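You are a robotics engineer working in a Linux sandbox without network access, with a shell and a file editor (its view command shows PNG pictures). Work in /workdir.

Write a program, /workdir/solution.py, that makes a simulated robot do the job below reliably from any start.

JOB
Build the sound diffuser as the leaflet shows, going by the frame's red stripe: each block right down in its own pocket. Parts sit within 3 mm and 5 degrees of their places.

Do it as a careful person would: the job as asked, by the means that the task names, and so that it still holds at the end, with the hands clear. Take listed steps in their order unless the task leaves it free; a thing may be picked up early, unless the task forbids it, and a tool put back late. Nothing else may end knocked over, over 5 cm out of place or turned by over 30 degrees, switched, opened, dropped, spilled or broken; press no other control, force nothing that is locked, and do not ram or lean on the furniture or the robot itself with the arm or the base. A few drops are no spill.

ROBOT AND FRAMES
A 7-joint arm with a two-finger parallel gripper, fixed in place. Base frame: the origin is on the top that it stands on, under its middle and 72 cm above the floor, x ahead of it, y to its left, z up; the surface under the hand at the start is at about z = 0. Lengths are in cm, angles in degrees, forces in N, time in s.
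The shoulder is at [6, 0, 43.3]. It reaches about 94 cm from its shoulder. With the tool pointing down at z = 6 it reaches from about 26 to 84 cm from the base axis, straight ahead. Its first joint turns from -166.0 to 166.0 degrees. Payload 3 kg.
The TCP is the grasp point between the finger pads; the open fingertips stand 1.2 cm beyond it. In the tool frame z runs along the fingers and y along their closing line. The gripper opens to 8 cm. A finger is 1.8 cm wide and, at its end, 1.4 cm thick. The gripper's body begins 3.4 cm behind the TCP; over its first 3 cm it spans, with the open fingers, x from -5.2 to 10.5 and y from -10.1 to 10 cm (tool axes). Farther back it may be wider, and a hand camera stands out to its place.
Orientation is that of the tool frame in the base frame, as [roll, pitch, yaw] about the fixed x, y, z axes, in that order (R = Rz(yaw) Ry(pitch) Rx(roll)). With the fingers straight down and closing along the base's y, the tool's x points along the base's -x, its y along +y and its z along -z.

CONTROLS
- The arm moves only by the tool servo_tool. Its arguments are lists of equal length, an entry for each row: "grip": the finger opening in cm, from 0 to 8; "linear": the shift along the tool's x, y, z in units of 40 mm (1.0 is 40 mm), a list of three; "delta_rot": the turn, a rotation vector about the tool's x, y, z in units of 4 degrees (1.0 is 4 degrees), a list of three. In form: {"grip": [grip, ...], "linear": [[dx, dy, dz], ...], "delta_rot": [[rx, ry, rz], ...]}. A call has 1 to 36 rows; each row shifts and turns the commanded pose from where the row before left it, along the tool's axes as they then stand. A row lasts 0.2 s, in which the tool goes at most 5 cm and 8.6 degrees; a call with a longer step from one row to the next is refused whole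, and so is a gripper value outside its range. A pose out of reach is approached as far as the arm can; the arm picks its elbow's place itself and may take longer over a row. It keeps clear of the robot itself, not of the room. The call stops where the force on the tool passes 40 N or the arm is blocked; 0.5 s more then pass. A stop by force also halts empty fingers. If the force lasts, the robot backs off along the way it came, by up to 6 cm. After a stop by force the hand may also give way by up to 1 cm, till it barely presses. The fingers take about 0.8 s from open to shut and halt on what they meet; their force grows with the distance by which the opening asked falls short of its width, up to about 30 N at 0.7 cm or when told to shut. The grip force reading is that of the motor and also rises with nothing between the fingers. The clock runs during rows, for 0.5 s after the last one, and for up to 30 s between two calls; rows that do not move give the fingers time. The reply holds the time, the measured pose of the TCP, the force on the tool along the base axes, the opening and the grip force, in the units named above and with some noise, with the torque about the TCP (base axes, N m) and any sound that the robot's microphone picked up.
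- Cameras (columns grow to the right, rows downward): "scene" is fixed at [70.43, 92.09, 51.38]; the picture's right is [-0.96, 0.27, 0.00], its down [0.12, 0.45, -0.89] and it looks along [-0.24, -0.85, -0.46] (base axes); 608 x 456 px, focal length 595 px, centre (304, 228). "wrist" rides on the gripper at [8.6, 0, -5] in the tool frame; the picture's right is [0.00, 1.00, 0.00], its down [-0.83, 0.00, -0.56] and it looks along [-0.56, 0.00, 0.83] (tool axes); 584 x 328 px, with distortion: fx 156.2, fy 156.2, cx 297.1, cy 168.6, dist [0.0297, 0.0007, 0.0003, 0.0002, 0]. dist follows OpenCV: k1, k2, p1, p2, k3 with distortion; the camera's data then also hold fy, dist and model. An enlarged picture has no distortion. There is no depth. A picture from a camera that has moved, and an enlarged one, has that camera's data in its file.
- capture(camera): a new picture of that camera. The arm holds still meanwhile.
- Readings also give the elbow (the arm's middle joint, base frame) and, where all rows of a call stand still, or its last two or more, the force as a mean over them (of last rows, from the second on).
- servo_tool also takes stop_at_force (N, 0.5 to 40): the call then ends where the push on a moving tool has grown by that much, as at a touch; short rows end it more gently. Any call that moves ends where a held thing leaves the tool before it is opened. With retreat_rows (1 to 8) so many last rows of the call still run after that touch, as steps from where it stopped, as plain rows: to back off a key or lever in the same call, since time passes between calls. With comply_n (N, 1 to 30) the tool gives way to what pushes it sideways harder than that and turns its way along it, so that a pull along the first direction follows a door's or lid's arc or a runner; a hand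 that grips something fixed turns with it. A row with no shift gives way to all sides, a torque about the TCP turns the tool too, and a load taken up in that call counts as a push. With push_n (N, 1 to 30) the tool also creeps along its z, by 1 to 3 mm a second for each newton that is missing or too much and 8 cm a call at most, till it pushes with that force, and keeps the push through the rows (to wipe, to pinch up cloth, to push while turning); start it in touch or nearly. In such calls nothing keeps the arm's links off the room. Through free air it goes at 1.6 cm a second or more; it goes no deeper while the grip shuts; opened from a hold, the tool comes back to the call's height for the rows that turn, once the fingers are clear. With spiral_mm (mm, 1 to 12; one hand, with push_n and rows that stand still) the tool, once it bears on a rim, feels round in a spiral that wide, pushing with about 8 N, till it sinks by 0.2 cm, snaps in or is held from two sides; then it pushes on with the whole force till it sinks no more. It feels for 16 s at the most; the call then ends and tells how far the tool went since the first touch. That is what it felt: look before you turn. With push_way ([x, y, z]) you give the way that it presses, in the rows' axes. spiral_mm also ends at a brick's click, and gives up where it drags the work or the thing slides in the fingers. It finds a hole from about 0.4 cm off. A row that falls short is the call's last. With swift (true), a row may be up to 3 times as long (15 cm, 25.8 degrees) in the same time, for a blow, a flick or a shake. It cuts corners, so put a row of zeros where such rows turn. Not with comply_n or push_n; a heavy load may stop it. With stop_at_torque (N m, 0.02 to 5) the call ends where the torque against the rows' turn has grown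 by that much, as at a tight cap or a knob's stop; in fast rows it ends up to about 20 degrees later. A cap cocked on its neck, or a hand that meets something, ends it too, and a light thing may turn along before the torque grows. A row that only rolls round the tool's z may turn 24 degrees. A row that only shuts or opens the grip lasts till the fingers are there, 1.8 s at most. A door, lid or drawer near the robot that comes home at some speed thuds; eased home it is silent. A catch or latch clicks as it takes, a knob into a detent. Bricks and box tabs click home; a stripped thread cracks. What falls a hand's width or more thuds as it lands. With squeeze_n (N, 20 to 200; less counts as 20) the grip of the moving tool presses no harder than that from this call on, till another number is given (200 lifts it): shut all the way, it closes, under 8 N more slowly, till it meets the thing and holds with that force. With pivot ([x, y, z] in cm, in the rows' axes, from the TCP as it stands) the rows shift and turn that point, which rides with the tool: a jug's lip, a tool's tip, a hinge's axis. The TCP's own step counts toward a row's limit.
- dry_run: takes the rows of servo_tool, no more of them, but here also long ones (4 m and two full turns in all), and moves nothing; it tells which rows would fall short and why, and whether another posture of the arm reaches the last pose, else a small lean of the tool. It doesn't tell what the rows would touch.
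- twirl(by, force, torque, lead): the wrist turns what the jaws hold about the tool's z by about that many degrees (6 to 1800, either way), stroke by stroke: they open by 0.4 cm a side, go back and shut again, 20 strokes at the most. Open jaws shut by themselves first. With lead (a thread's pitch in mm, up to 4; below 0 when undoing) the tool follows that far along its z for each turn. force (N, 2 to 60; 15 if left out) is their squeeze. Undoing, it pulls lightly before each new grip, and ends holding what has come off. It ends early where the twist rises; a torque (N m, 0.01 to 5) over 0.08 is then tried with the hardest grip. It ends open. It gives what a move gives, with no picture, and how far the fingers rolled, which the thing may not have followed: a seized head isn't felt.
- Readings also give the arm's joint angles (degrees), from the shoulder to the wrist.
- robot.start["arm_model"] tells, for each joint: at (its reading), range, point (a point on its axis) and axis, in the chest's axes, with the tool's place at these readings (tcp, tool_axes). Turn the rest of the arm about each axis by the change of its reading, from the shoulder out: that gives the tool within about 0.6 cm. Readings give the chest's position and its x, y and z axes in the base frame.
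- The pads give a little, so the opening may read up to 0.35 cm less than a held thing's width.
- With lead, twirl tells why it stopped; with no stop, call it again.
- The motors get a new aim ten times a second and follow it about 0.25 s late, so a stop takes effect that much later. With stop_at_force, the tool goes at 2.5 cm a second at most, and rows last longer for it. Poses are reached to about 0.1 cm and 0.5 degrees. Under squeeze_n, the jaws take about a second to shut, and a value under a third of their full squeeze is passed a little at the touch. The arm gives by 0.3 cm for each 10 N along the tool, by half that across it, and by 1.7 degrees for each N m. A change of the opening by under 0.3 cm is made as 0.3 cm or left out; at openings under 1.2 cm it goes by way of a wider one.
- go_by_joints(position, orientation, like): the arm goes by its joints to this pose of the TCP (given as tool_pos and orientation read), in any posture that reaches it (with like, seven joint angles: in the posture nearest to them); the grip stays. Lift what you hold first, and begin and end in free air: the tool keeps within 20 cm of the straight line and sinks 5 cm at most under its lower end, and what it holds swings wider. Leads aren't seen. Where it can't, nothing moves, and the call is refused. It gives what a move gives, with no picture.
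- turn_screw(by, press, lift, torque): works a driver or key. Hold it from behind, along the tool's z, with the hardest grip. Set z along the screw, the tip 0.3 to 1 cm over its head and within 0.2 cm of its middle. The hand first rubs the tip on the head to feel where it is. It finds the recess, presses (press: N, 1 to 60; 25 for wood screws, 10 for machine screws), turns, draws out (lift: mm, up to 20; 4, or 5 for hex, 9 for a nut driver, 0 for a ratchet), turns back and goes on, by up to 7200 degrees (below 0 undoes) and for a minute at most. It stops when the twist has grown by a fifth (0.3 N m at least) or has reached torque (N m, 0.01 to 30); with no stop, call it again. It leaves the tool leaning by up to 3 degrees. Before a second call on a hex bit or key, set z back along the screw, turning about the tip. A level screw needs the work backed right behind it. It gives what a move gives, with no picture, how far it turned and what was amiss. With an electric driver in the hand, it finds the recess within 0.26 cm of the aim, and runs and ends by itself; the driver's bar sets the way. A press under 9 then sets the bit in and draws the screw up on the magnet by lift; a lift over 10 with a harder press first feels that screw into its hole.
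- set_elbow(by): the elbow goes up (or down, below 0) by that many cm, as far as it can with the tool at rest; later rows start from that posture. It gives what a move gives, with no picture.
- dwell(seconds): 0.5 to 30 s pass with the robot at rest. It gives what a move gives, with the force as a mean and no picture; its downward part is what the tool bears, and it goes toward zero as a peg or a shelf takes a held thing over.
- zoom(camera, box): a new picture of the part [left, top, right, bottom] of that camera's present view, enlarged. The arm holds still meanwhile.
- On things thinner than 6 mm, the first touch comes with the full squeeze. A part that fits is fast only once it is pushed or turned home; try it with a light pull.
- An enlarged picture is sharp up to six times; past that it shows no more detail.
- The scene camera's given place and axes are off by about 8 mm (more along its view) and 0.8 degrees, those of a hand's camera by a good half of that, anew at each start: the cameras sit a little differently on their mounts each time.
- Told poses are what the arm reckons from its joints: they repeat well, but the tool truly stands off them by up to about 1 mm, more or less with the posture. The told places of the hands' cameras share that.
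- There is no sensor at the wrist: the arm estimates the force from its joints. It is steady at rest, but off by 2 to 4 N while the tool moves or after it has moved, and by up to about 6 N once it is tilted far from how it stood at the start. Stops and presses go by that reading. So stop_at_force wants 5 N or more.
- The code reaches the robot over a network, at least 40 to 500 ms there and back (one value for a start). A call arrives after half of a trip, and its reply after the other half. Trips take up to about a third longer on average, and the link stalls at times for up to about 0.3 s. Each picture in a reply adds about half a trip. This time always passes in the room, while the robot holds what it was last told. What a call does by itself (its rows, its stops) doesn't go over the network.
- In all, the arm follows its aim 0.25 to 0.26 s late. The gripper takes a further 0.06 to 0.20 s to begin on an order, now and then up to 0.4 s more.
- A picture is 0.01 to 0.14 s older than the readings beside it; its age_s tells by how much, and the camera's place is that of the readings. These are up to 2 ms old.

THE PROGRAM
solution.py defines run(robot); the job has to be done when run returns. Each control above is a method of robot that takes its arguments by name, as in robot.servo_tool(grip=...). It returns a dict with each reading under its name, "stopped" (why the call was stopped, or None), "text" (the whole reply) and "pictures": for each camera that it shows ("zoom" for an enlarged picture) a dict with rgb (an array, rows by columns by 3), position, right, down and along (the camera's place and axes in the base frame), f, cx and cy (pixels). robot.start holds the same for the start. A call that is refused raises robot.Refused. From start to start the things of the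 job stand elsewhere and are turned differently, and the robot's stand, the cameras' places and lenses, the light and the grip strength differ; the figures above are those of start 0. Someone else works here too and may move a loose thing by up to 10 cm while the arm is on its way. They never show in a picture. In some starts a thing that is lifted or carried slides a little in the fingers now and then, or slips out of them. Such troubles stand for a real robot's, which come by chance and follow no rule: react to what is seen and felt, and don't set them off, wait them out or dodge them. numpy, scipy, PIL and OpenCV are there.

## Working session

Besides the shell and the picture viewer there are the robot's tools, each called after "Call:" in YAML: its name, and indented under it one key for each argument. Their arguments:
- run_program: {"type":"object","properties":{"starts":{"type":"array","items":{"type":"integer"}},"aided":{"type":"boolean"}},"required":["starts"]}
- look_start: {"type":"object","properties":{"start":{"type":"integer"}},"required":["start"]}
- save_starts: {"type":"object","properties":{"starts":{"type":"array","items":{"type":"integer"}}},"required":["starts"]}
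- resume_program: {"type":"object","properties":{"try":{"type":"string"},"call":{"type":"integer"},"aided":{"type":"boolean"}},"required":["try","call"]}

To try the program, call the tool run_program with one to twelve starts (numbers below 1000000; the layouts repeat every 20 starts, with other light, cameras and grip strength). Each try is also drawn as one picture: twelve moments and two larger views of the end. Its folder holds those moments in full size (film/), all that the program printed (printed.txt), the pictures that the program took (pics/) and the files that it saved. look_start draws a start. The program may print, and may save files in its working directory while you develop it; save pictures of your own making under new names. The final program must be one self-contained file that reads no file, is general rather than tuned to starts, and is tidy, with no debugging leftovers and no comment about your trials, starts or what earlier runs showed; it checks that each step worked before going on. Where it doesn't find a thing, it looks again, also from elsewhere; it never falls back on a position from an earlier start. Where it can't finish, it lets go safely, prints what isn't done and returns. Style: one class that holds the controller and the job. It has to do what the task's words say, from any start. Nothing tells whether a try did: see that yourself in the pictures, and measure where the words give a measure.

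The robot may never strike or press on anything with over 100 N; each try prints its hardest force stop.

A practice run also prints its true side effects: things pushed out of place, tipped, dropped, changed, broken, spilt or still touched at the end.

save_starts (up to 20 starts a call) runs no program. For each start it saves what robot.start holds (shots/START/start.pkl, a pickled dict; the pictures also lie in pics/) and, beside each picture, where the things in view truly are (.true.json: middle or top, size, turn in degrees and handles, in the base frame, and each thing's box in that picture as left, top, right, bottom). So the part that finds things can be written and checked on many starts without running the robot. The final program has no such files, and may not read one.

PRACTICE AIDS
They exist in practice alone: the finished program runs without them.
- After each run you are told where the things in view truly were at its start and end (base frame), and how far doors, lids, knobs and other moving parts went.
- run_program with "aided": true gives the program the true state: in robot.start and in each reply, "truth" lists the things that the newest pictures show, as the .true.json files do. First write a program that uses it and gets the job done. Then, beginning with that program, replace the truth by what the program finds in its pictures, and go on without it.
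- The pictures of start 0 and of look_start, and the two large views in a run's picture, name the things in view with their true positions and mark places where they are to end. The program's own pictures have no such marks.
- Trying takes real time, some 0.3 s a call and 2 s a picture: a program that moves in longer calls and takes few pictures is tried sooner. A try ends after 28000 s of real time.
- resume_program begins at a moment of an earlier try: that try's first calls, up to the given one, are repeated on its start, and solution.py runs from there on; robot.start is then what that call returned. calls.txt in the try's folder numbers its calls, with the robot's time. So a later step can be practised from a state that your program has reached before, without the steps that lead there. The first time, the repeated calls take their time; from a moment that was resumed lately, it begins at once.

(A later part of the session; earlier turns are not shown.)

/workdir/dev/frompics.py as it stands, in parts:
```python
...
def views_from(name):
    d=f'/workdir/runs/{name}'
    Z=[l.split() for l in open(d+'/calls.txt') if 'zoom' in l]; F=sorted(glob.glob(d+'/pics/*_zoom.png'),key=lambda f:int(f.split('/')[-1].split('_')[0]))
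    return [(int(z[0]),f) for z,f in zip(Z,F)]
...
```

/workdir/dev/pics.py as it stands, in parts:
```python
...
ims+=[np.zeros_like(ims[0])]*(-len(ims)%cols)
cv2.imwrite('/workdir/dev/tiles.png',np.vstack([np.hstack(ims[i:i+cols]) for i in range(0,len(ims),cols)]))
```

View /workdir/dev/t_a.png

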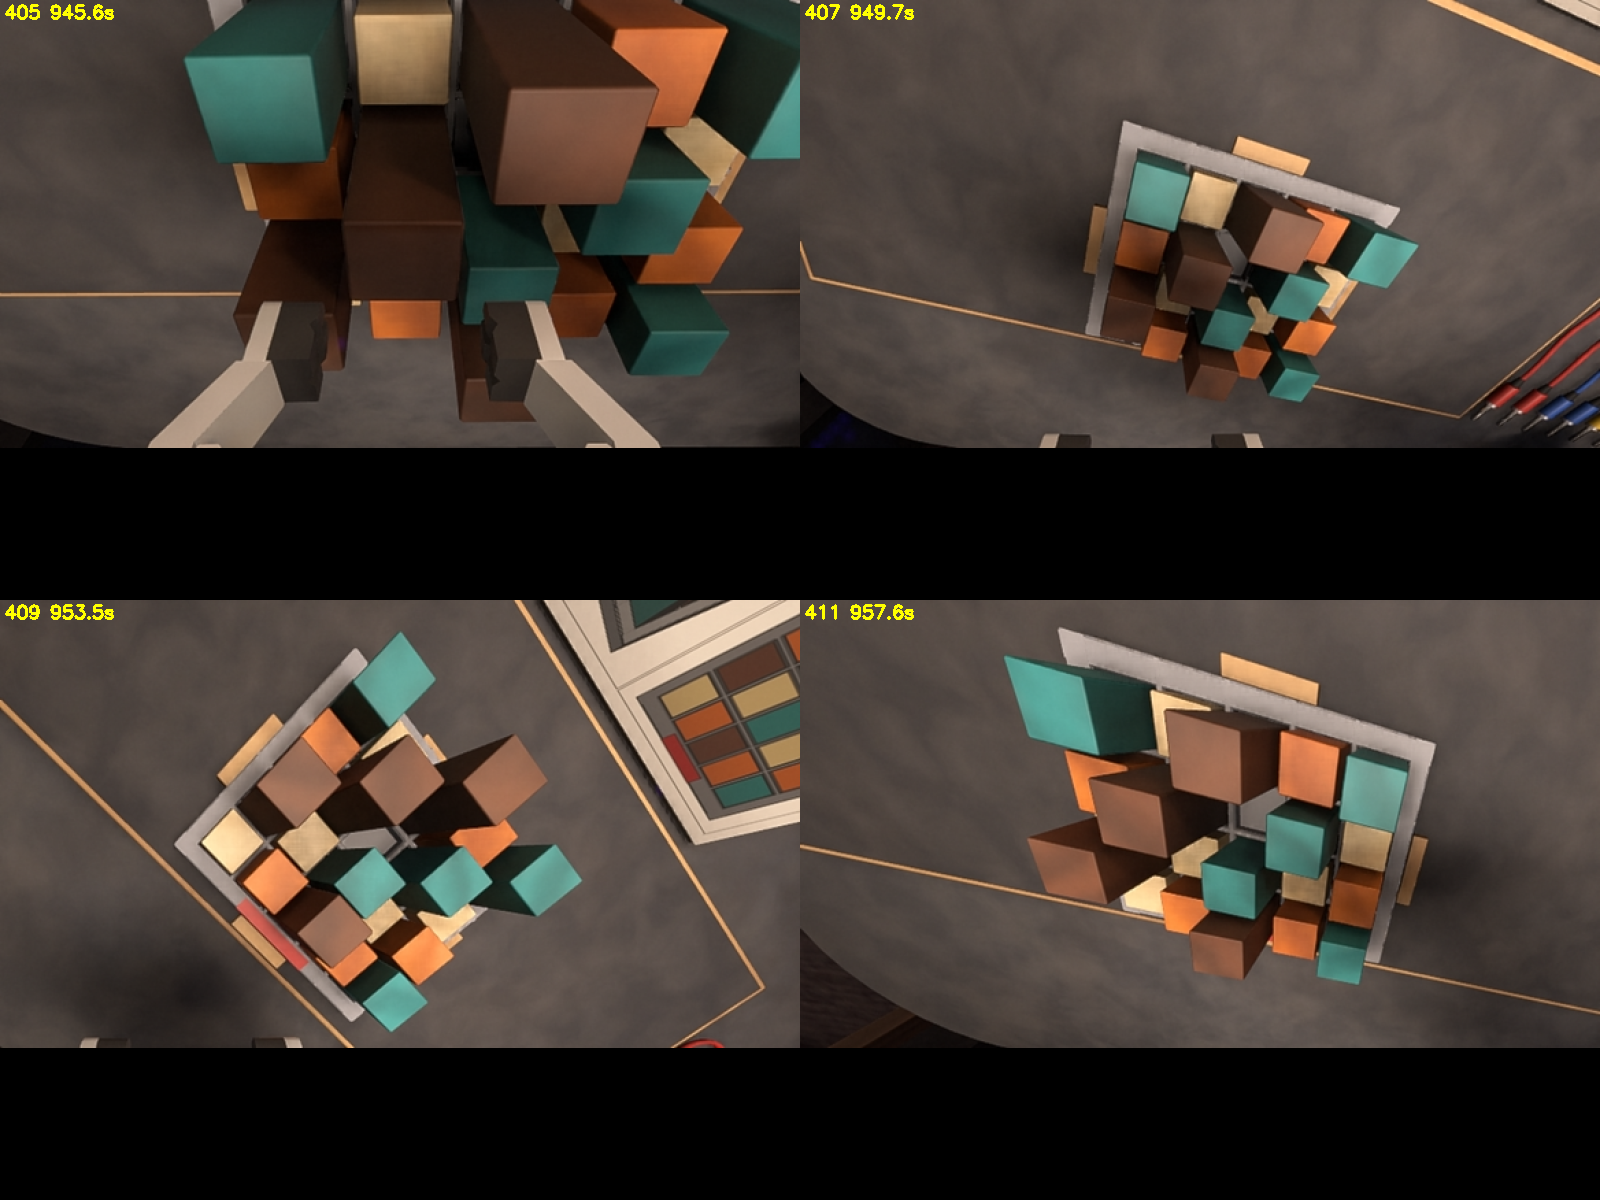

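View /workdir/dev/t_b.png

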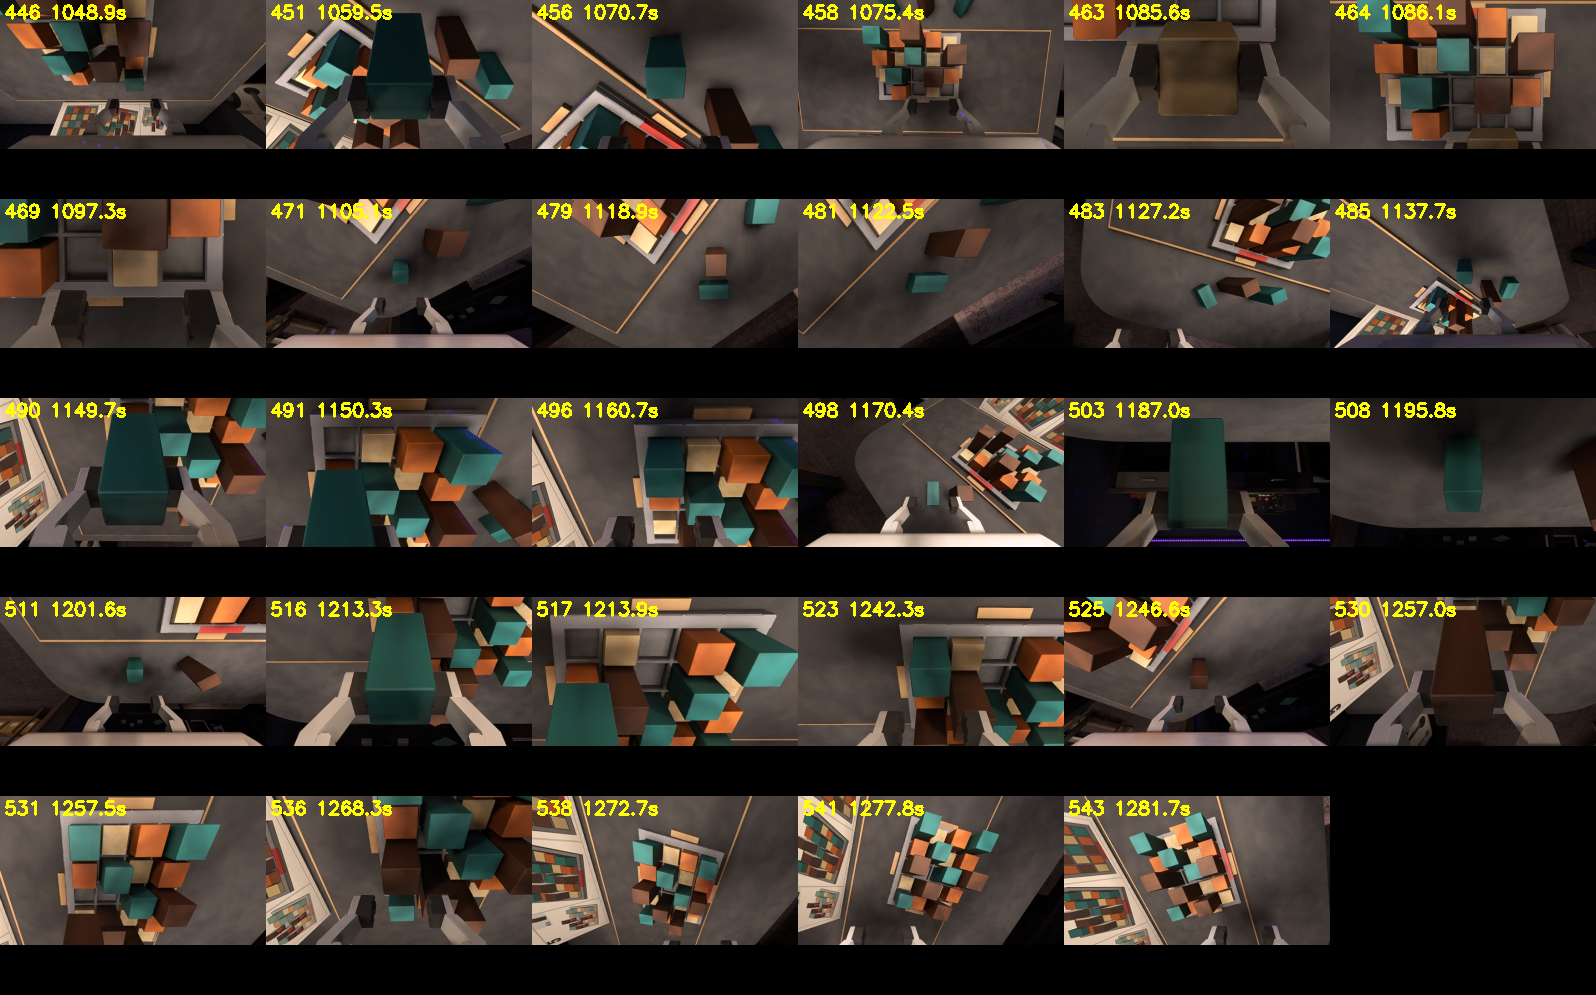

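```bash
cd /workdir/dev; cat common.py; cat all.sh final.sh; python frompics.py 028_start128 407 409 411
```

```text
import sys,json,glob,pickle; sys.path.insert(0,'/workdir')
from solution import *
import tools
Block=lambda k,p,h=None: new_block(k,p)
def truth(s):
    out={}
    for f in glob.glob(f'/workdir/shots/{s%20}/pics/*.true.json'):
        d=json.load(open(f)); d=d if isinstance(d,list) else d['things']
        for t in d:
            if 'block' in t['name']: out[tuple(t['centre'])]=t
    res=[(t['name'].split()[0],np.array(t['centre']),t['yaw']) for t in out.values()]
    sh=-3.54 if s%20 in (0,1,9,15) else 0
    for k,p,a in (('brown',(79.3,41.7,5.5),-138),('orange',(39.5,1.8,3.5),-131),('teal',(84.1,36.9,4.5),-135)):
        p=np.array(p)+(sh,sh,0)
        if all(norm(p[:2]-q[:2])>3 for _,q,_ in res): res.append((k,p,a))
    return res
def truth_pose(k,p,a):
    if abs(p[2]-1.2-HEIGHTS[k]/2)>.8: return pose(p,turn_about(2,a)@turn_about(1,90))
    return pose(p,turn_about(2,a))
def prepared(s,run=7):
    "a builder with the frame calibrated from the collected pictures, and all views"
    st,log=tools.load(run,s); S=tools.shots(log); j=DiffuserBuilder(SimpleNamespace(start=st)); V=[]
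    for i,p,r in S: j.reading=r; V.append(j.make_view(p))
    c=(53.4,15.9,2.1) if s%20 in (0,1,9,15) else (56.9,19.5,2.1)
    j.frame=pose(c,turn_about(2,-135)); cal=[V[1]]+V[6:11]
    j.frame,ag,_=j.align(j.frame,j.measure_frame,cal,(1,1,2,1e-3,1e-3,3),(1.2,0.9,0.6,0.4,0.25,0.15,0.15),calibrate=True)
    rim = place(j.frame, flat_grid(np.linspace(-10, 10, 30), (8.4, 8.7), FRAME_TOP).reshape(-1, 3))
    j.white=np.median(np.vstack([sample(v.rgb, j.project(v, rim))[j.in_sight(v, rim)] for v in cal]),axis=0)
    a,b=j.find_plan(V[3]),j.find_plan(V[5]); j.plan=a.plan; j.leaflet=j.leaflet_box(a,b)
    return j,V
class Replay:
    "plays a logged run back to the program; raises Stop at the given call"
    class Refused(Exception): pass
    class Stop(Exception): pass
    def __init__(s,run,start,stop=10**9): s.start,s.log=tools.load(run,start); s.i=0; s.stop=min(stop,len(s.log))
    def __getattr__(s,name):
        def call(**kw):
            if s.i>=s.stop: raise s.Stop
            n,k,r=s.log[s.i]; s.i+=1
            if n!=name: print('diverged at',s.i,n,name); raise s.Stop
            if isinstance(r,str): raise s.Refused(r)
            return r
        return call
def replay(run,start,stop=10**9,module=None):
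    import solution
    m=module or solution; m.DEBUG=False
    r=Replay(run,start,stop); j=m.DiffuserBuilder(r)
    try:
        if hasattr(j,'prepare'): j.prepare()
        j.build()
    except (r.Stop,RuntimeError) as e: print('ended',r.i,repr(e))
    m.DEBUG=True
    return j,r
def overlay(j,v,box,half,im=None,col=(0,255,0),scale=1):
    im=np.uint8(np.clip(255*(v.rgb/255)**.6,0,255)).copy() if im is None else im
    a,f,s=BLOCK_EDGES
    for t in np.linspace(-1,1,9):
        for p in j.project(v,place(box,(f+s+t*a)*half)):
            if (p>0).all() and (p<v.size-1).all(): im[int(round(p[1])),int(round(p[0]))]=col
    return im
import importlib.util, io, contextlib
def old(run,s):
    sp=importlib.util.spec_from_file_location(f'old{run}_{s}',f'/workdir/runs/{run:03d}_start{s}/solution.py'); m=importlib.util.module_from_spec(sp); sys.modules[sp.name]=m; sp.loader.exec_module(m); return m
def quiet(): return contextlib.redirect_stdout(io.StringIO())
./build.sh p0_head.py p1_motion.py p2_frame.py p3_leaflet.py p4_blocks.py p5_job.py "$@"
#!/bin/bash
# joins the parts and leaves out the DEBUG lines
cd /workdir/dev; ./all.sh
python - <<'PY'
s=open('/workdir/solution.py').read()
s="".join(l for l in s.splitlines(True) if 'DEBUG' not in l)
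s=s.replace("\n\n\n    # ---","\n\n    # ---")
open('/workdir/solution.py','w').write(s.rstrip()+"\n")
PY
0.8866064092029581 [56.90675097 19.54241967  2.08744275]
  cream (0, 1) clear 1 score 0.36 shown 0.50 agree -1.00 [ 0. -0.  0.]
  cream (1, 4) clear 1 score 0.63 shown 0.44 agree -1.00 [ 0. -0.  0.]
  cream (2, 1) clear 2 score 0.58 shown 0.44 agree 0.92 [-0.11  0.13 -0.03]
  cream (2, 3) clear 2 score 0.39 shown 0.38 agree 0.75 [-0.09  0.13 -0.03]
  cream (3, 0) clear 1 score 0.70 shown 0.50 agree -1.00 [0. 0. 0.]
  orange (0, 3) clear 2 score 0.69 shown 0.88 agree 0.80 [-0.12  0.12 -0.1 ]
  orange (1, 0) clear 1 score 0.64 shown 0.62 agree -1.00 [ 0. -0.  0.]
  orange (2, 4) clear 3 score 0.77 shown 1.94 agree 0.90 [ 0.01  0.14 -0.13]
  orange (3, 1) clear 2 score 0.70 shown 1.19 agree 0.86 [-0.07  0.14 -0.11]
  orange (3, 3) clear 1 score 0.70 shown 0.62 agree -1.00 [0. 0. 0.]
  teal (0, 0) clear 3 score 0.82 shown 1.81 agree 0.77 [-0.11  0.12 -0.  ]
  teal (0, 4) clear 3 score 0.85 shown 1.88 agree 0.90 [-0.01  0.2  -0.07]
  teal (1, 3) clear 3 score 0.73 shown 1.25 agree 0.89 [-0.1   0.08 -0.02]
  teal (2, 2) clear 3 score 0.72 shown 1.56 agree 0.89 [-0.04  0.09 -0.03]
  teal (3, 4) clear 3 score 0.86 shown 1.94 agree 0.87 [-0.08  0.16 -0.07]
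  brown (0, 2) clear 3 score 0.71 shown 1.62 agree 0.93 [-0.07  0.08 -0.01]
  brown (1, 1) clear 3 score 0.68 shown 1.12 agree 0.91 [-0.11  0.15  0.  ]
  brown (2, 0) clear 3 score 0.80 shown 1.62 agree 0.78 [-0.09  0.08 -0.06]
  brown (3, 2) clear 3 score 0.79 shown 1.62 agree 0.76 [-0.09  0.17  0.  ]
```

```bash
cd /workdir/dev; cat > moves.py <<'E'
# splits a run's calls into plain moves and whatever else happened
import sys,re
def seq(name):
    L=[l.split() for l in open(f'/workdir/runs/{name}/calls.txt')]
    L=[l for l in L if l[0].isdigit() and l[3] not in('set_elbow',)]
    return L,''.join({'servo_tool':'s','zoom':'z','go_by_joints':'J'}[l[3]] for l in L)
for name in sys.argv[1:]:
    L,s=seq(name); i=0; odd=[]; ins=park=spiral=0; cur=None
    while i<len(s):
        m=re.match(r's{1,3}zs{4,5}zz(s{4,6})z',s[i:]); p=re.match(r's{1,3}zs{4,5}zs{4,5}z',s[i:])
        if m or p:
            if cur is not None: odd.append((L[cur][0],L[i-1][0],L[cur][1],s[cur:i])); cur=None
            if m:
                ins+=1; T=[float(l[1]) for l in L[i+m.start(1)-1:i+m.end(1)]]; spiral+=len(m.group(1))>4 and max(b-a for a,b in zip(T,T[1:]))>6
            else: park+=1
            i+=(m or p).end()
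        else:
            cur=i if cur is None else cur; i+=1
    if cur is not None: odd.append((L[cur][0],L[-1][0],L[cur][1],s[cur:]))
    print(name,'inserts',ins,'parks',park,'long spirals',spiral)
    for o in odd: print('    ',*o)
E
python moves.py $(ls ../runs | grep ^028)
```

```text
028_start120 inserts 19 parks 7 long spirals 1
     1 41 5.2 szzszszszszszszszszszszszszszszszsz
     380 386 899.8 szszsz
028_start121 inserts 19 parks 7 long spirals 1
     1 40 7.2 szzszszszszszszszszszszszszszszszsz
     104 116 235.8 szszszsJsz
     390 395 851.0 szszsz
028_start122 inserts 19 parks 8 long spirals 1
     1 49 6.8 szzszzszzszszszszszszszszszszszszszszszsz
     100 109 224.7 szszszsz
     409 414 922.1 szszsz
028_start124 inserts 19 parks 8 long spirals 0
     1 39 7.1 szzszszszszszszszszszszszszsszszszsz
     386 391 872.6 szszsz
028_start125 inserts 19 parks 9 long spirals 0
     1 38 7.6 szzszszszszszszszszszszszszszszszsz
     52 78 119.1 szssssssszszszszsssssszszsz
     284 297 642.3 szssssssszszsz
     312 314 720.6 ssJ
     341 342 798.0 sJ
     371 374 877.6 szsz
     452 457 1049.6 szszsz
028_start127 inserts 19 parks 8 long spirals 1
     1 39 5.5 szzszszszszszszszszszszszszszszszsz
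     79 100 179.7 szszszszszssssssszszsz
     163 176 375.7 szssssssszszsz
     386 400 908.6 szssssssszszsz
     441 446 1039.6 szszsz
028_start128 inserts 23 parks 12 long spirals 3
     1 38 7.1 szzszszszszszszszszszszszszszszsz
     310 311 734.5 sJ
     366 379 862.4 szssssssszszsz
     406 411 949.5 szszsz
     425 432 998.5 szszszsz
     470 483 1104.9 szssssssszszsz
     537 543 1272.5 szszsz
028_start129 inserts 19 parks 6 long spirals 0
     1 50 6.3 szzszszszszszszszszszszszszszszszszsszszszsz
     114 134 289.7 szssssssszszszszszsz
     329 342 817.7 szssssssszszsz
     408 419 998.7 szszszszszsz
028_start131 inserts 19 parks 8 long spirals 0
     1 77 7.5 szzszszszszszszszszszszszszsszszszszszszszszszszszszszszszszszszsz
     426 431 884.0 szszsz
028_start132 inserts 18 parks 10 long spirals 0
     1 40 7.7 szzszszszszszszszszszszszszszszszsz
     66 77 144.2 szssssszszsz
     230 245 492.6 szsssszzszzssssz
     259 274 547.8 szssssssszszsz
     445 451 932.6 szszsz
```

```bash
cd /workdir/dev; cat > pics2.py <<'E'
# tiles the zoom pictures of several stretches: name:a:b ...
import sys,glob,cv2,numpy as np
cols=int(sys.argv[1]); W=1800//cols; H=W*9//16; rows=[]
for spec in sys.argv[2:]:
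    name,a,b=spec.split(':'); a,b=int(a),int(b); d=f'/workdir/runs/{name}'
    Z=[l.split() for l in open(d+'/calls.txt') if 'zoom' in l]; F=sorted(glob.glob(d+'/pics/*_zoom.png'),key=lambda f:int(f.split('/')[-1].split('_')[0])); ims=[]
    for z,f in zip(Z,F):
        if a<=int(z[0])<=b:
            im=cv2.imread(f); im=np.uint8(255*(im/255)**.75); s=min(W/im.shape[1],H/im.shape[0]); im=cv2.resize(im,None,fx=s,fy=s,interpolation=cv2.INTER_AREA)
            o=np.zeros((H,W,3),np.uint8); o[:im.shape[0],:im.shape[1]]=im[:H,:W]; cv2.putText(o,f'{name.split("start")[1]}: {z[0]}',(4,18),0,.6,(0,255,255),2); ims.append(o)
    ims+=[np.zeros_like(ims[0])]*(-len(ims)%cols)
    rows+=[np.hstack(ims[i:i+cols]) for i in range(0,len(ims),cols)]
cv2.imwrite('/workdir/dev/tiles.png',np.vstack(rows))
E
python pics2.py 6 028_start121:104:119 028_start122:100:112 028_start125:52:78 028_start125:284:297 028_start125:371:377 028_start127:79:100; cp tiles.png t_a.png
python pics2.py 6 028_start127:163:176 028_start127:386:400 028_start128:366:379 028_start129:114:134 028_start129:329:342 028_start129:408:419 028_start132:66:77 028_start132:230:245 028_start132:259:274; cp tiles.png t_b.png
```

```text
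(no output)
```

View /workdir/dev/t_a.png

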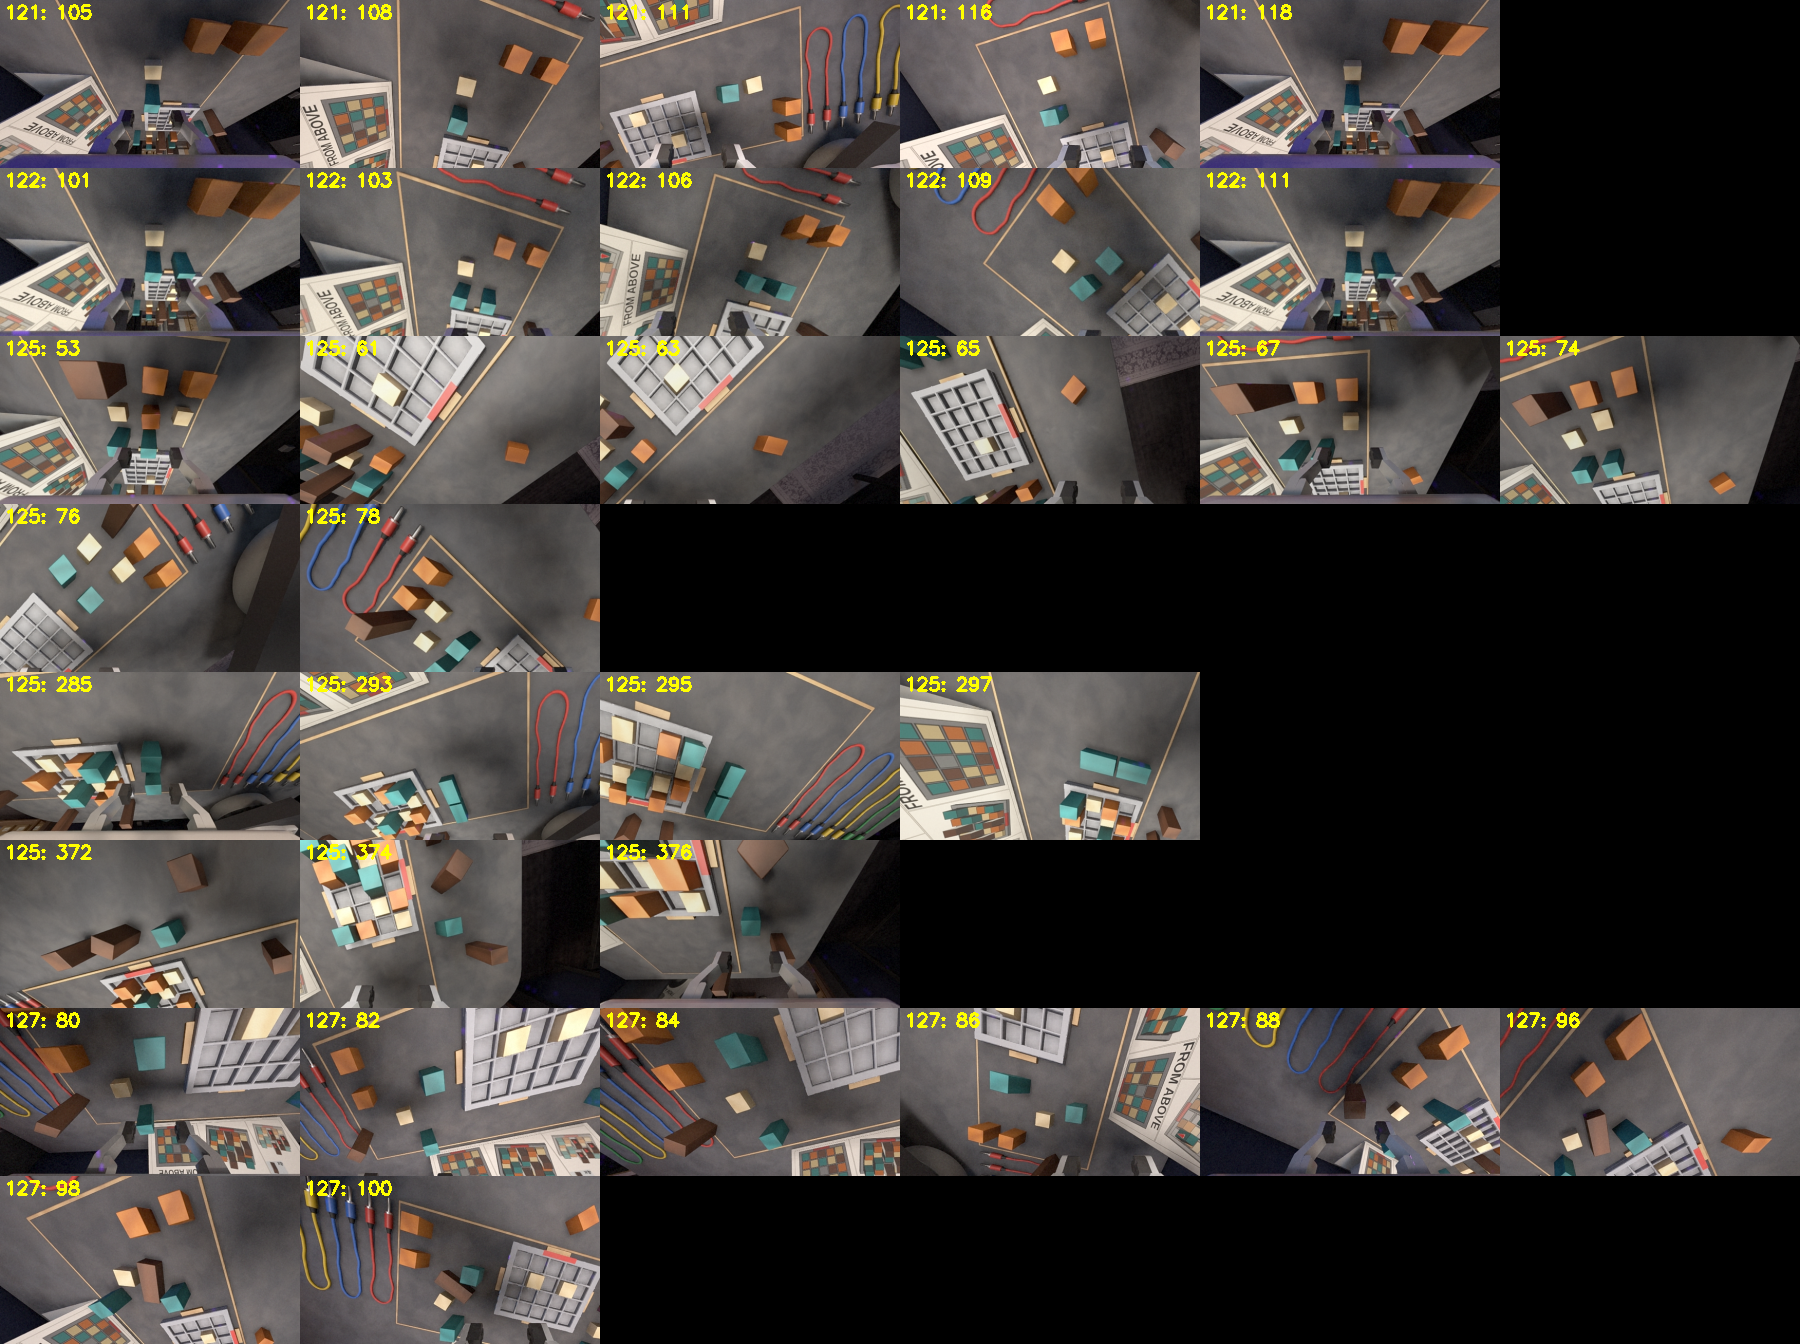

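View /workdir/dev/t_b.png

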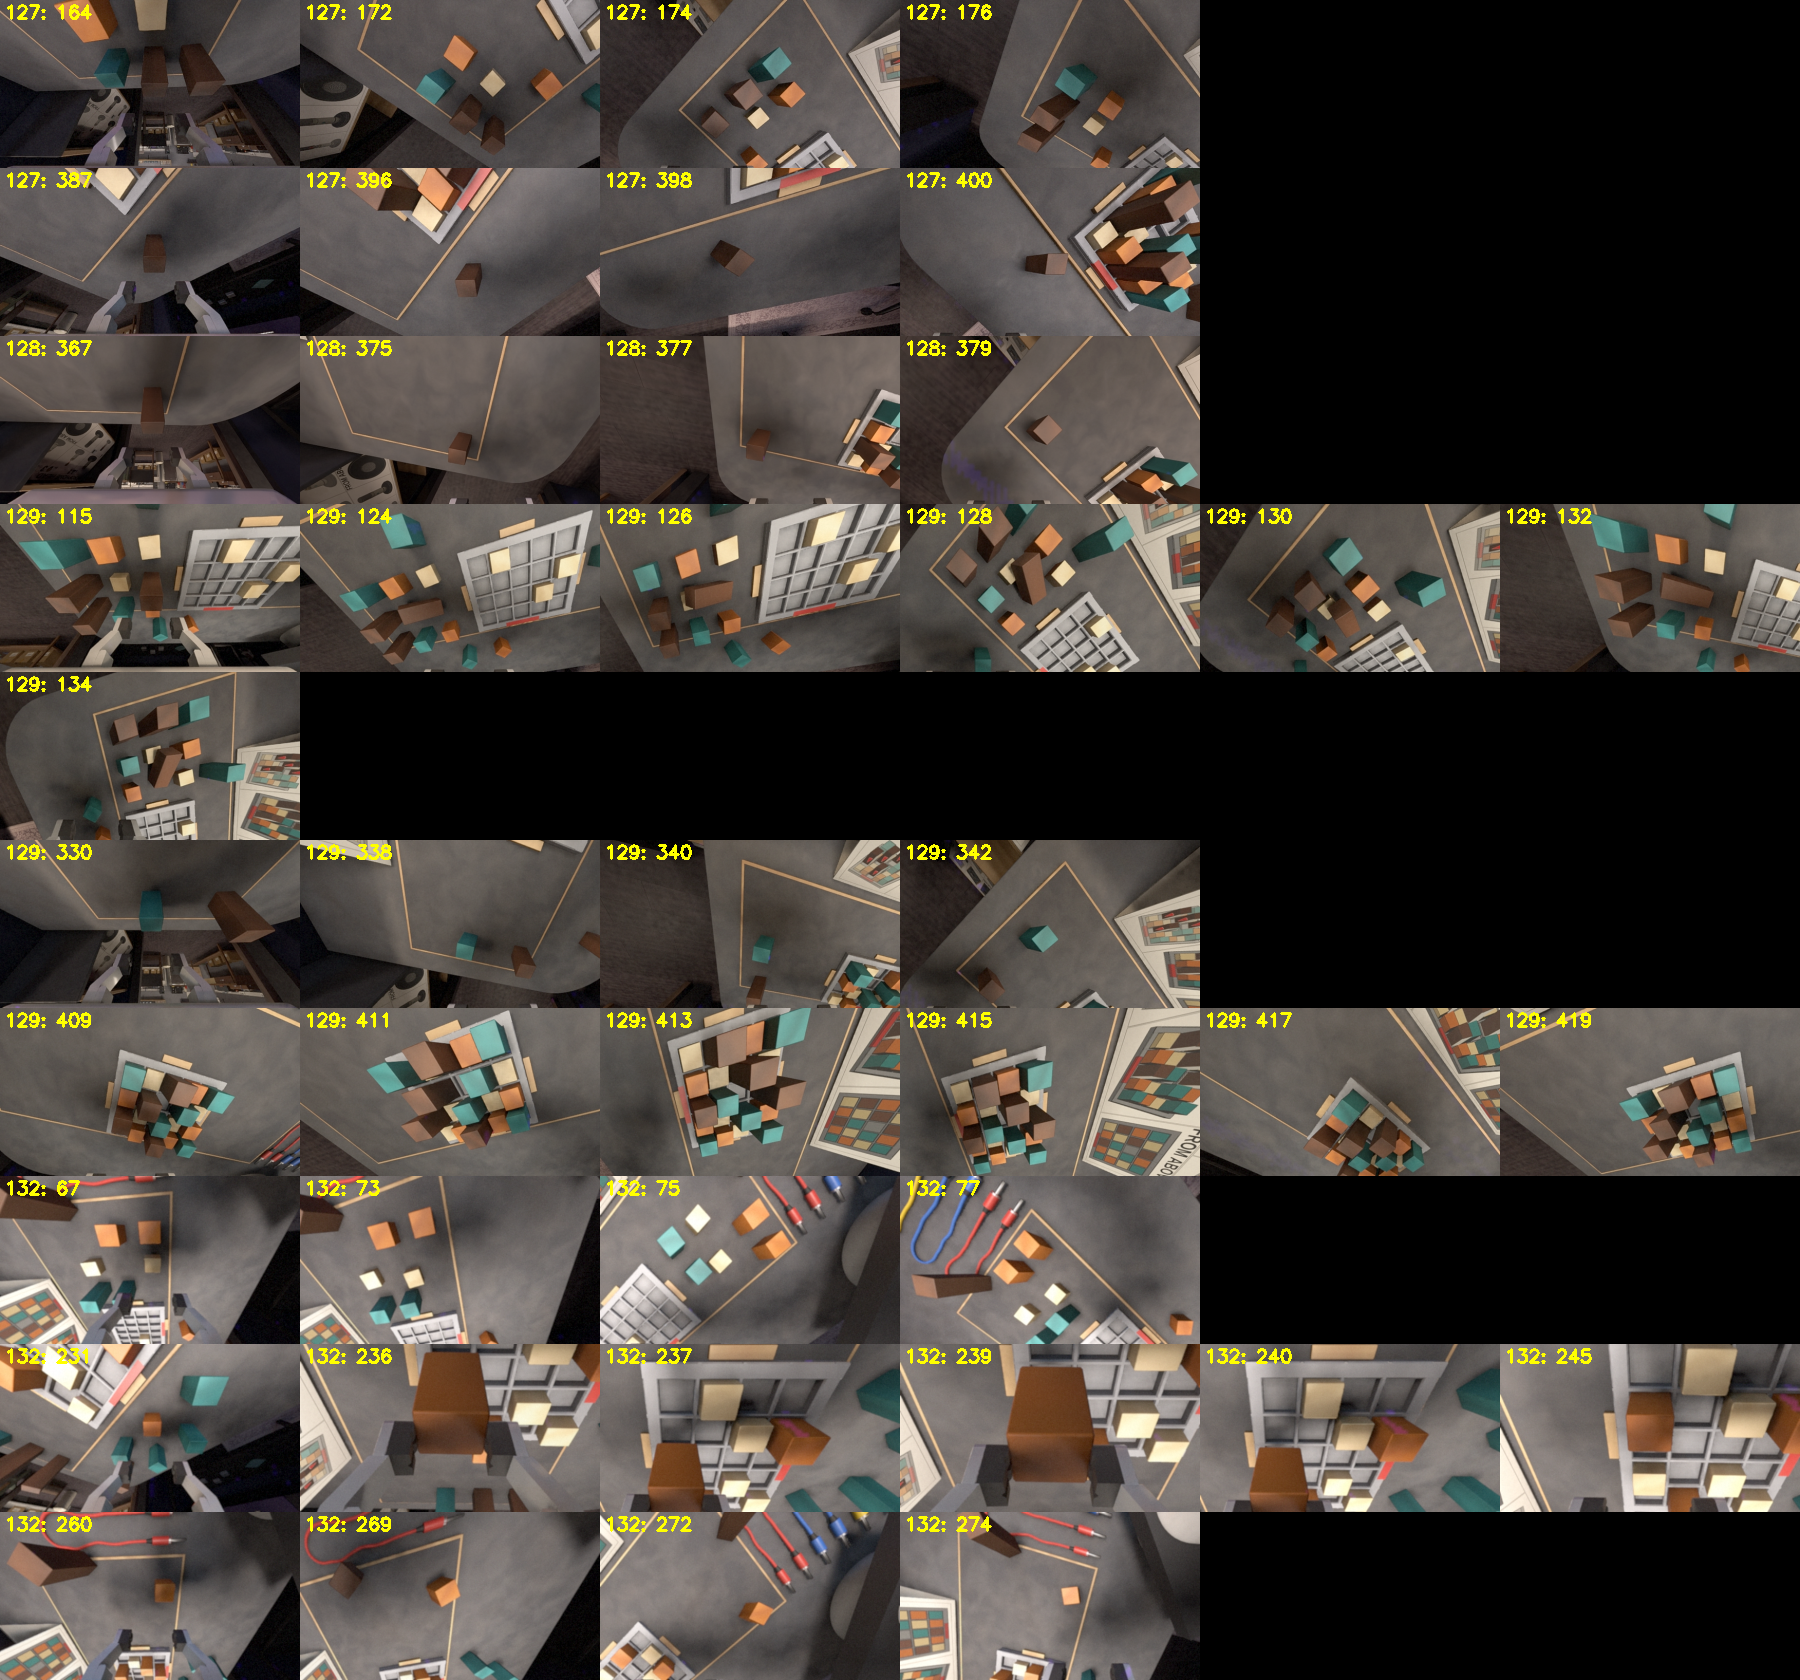

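```bash
cd /workdir/dev; ls; cat build.sh; cat rec.py; grep -n "DEBUG" p*.py | head -60
```

```text
all.sh
bak16
build.sh
cmp_find.py
cols.pkl
common.py
final.sh
final_v1.py
final_v2.py
fitframe.py
frompics.py
he2.npy
ik.py
last_good.py
lint.py
m0.png
m1.png
m2.png
m3.png
mini.py
mkstate.py
moves.py
odd.py
old_solution.py
p0_head.py
p1_motion.py
p2_frame.py
p3_leaflet.py
p4_blocks.py
p5_job.py
pics.py
pics2.py
q.py
rec.py
show.py
stat_neg.py
stat_rev.py
stat_top.py
state_17_42_458.pkl
state_17_42_464.pkl
t1.py
t10.py
t11.py
t12.py
t13.py
t14.py
t15.py
t16.py
t17.py
t18.py
t19.py
t2.py
t20.py
t21.py
t22.py
t3.py
t4.py
t5.py
t6.py
t7.py
t8.py
t9.py
t_a.png
t_b.png
t_collect.py
t_drag.py
t_drops.py
t_pocketdrops.py
t_restart.py
t_resume.py
t_state.py
t_stress.py
t_stuck.py
test_blocks.py
test_drop.py
test_leaf.py
test_plan.py
test_spot.py
tiles.png
tools.py
viz1.py
z.png
z2.png
#!/bin/bash
# usage: build.sh part...   (joins the parts into solution.py)
cd /workdir/dev
python - "$@" <<'PY'
import sys
open('/workdir/solution.py','w').write("\n".join(open(p).read() for p in sys.argv[1:]))
PY


class _Recorder:
    def __init__(self, robot):
        self._r, self.start, self.Refused, self.log = robot, robot.start, robot.Refused, []

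    def __getattr__(self, name):
        def call(**kw):
            try:
                r = getattr(self._r, name)(**kw)
            except self._r.Refused as e:
                self.log.append((name, kw, str(e)))
                raise
            s = dict(r)
            s["pictures"] = {c: dict(p, rgb=cv2.imencode(".png", np.ascontiguousarray(p["rgb"]))[1]) for c, p in r.get("pictures", {}).items()}
            self.log.append((name, kw, s))
            if r.get("stopped") and "changed by as much" not in r["stopped"] or "sound" in r.get("text", ""):
                print("  !!", len(self.log), name, r.get("stopped"), [l for l in r["text"].splitlines() if "sound" in l], r.get("tool_pos"), r.get("joint angles"))
            return r
        return call


_run = run


def run(robot):
    import pickle, sys
    keep, sys.stdout = sys.stdout, open('debug.txt', 'w')
    rec = _Recorder(robot)
    try:
        _run(rec)
    finally:
        pickle.dump((robot.start, rec.log), open("log.pkl", "wb"))
        sys.stdout.close()
        sys.stdout = keep
        lines = open("debug.txt").read().splitlines()
        print(sum(" move " in l for l in lines), "moves,", sum("left the tool" in l for l in lines), "slips,", sum("  insert" in l for l in lines), "inserts;", lines[-1][:300])
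p0_head.py:23:DEBUG = True
p1_motion.py:68:            if DEBUG: print("    elbow", self.reading["joint angles"], self.reading["time_s"])
p1_motion.py:74:        if DEBUG: print("    straighten", stuck, twisted, self.reading["joint angles"], self.reading["time_s"])
p1_motion.py:79:                if DEBUG: print("    by joints from", self.reading["tool_pos"], self.reading["joint angles"])
p1_motion.py:84:                    if DEBUG: print("    reposture", self.reading["joint angles"], self.reading["time_s"])
p2_frame.py:71:            if DEBUG: print("frame", self.frame[:3, 3].round(2), round(agreement, 2))
p2_frame.py:90:        if DEBUG: print("calibrated", self.frame[:3, 3].round(3), np.degrees(np.arctan2(self.frame[1, 0], self.frame[0, 0])).round(2), round(agreement, 2), len(views), self.mount_error[:3, 3].round(2), turn_between(np.eye(4), self.mount_error).round(2))
p2_frame.py:96:        if DEBUG: print("white", self.white)
p4_blocks.py:154:                if DEBUG and (self.parking is not None or merit < 1): print("  guess", kind, round(score, 2), block.pose[:3, 3].round(2), lean_of(block.pose).round(), round(agreement, 2), round(merit, 2))
p4_blocks.py:191:                if DEBUG and self.parking is not None: print("  found", kind, block.pose[:3, 3].round(2), lean_of(block.pose).round())
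p4_blocks.py:226:        if DEBUG and scores.max() < 0.5 and shown.min() > 0.45: print("  there?", block.kind, block.pose[:3, 3].round(1), scores.max().round(2), shown.max().round(2))
p4_blocks.py:242:                if DEBUG: print("  gone", block.kind, block.pose[:3, 3].round(1))
p4_blocks.py:249:                if DEBUG and norm(block.pose - before) > 0.4: print("  refit", block.kind, block.pose[:3, 3].round(1), (block.pose - before)[:3, 3].round(2))
p5_job.py:20:        if DEBUG: print("  parking", len(spots), plain.sum(), len(self.parking))
p5_job.py:222:        if DEBUG: print("  refined", (block.pose[:3, 3] - move.start[:3, 3]).round(2), round(agreement, 2), [(b.kind, b.pose[:3, 3].round(1)) for b in doubted])
p5_job.py:230:        if DEBUG: print("  down", bool(self.reading["stopped"]), (self.tool[:3, 3] - grasp[:3, 3]).round(2), turn_between(grasp, self.tool).round(1))
p5_job.py:260:        if DEBUG: print("  in hand", (inv(expected) @ view.tool @ block.in_hand)[:3, 3].round(2), turn_between(expected, view.tool @ block.in_hand).round(1), np.round([best, best], 2))
p5_job.py:280:                if DEBUG: print("  frame", frame[:2, 3].round(2), np.degrees(np.arctan2(frame[1, 0], frame[0, 0])).round(2), round(agreement, 2))
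p5_job.py:286:                if DEBUG: print("  no room for the hand")
p5_job.py:301:            if DEBUG: print("  insert", (self.tool[:3, 3] - goal[:3, 3]).round(2), self.reading["ft_force"], self.reading["ft_torque"], bool(self.reading["stopped"]))
p5_job.py:304:                if DEBUG: print("  spiral", (self.tool[:3, 3] - goal[:3, 3]).round(2), (inv(goal) @ self.tool)[:3, 3].round(2), self.reading["stopped"])
p5_job.py:317:        if DEBUG: print("  park", touched, (self.tool[:3, 3] - goal[:3, 3]).round(2), self.reading["ft_force"])
p5_job.py:374:            if DEBUG: print(self.reading["time_s"], "move by drag", block.kind, block.pose[:3, 3].round(1), move.target[:3, 3].round(1), move.cost.round(1))
p5_job.py:377:        if DEBUG: print(self.reading["time_s"], "move", block.kind, block.pose[:3, 3].round(1), "to", move.pocket or move.target[:3, 3].round(1), "lean", np.degrees(np.arcsin([(move.start @ move.hold)[2, 0], (move.target @ move.hold)[2, 0]])).round(), "cost", move.cost.round(1))
p5_job.py:390:            if DEBUG: print("  left", (block.pose[:3, 3] - move.target[:3, 3]).round(2), round(agreement, 2))
```

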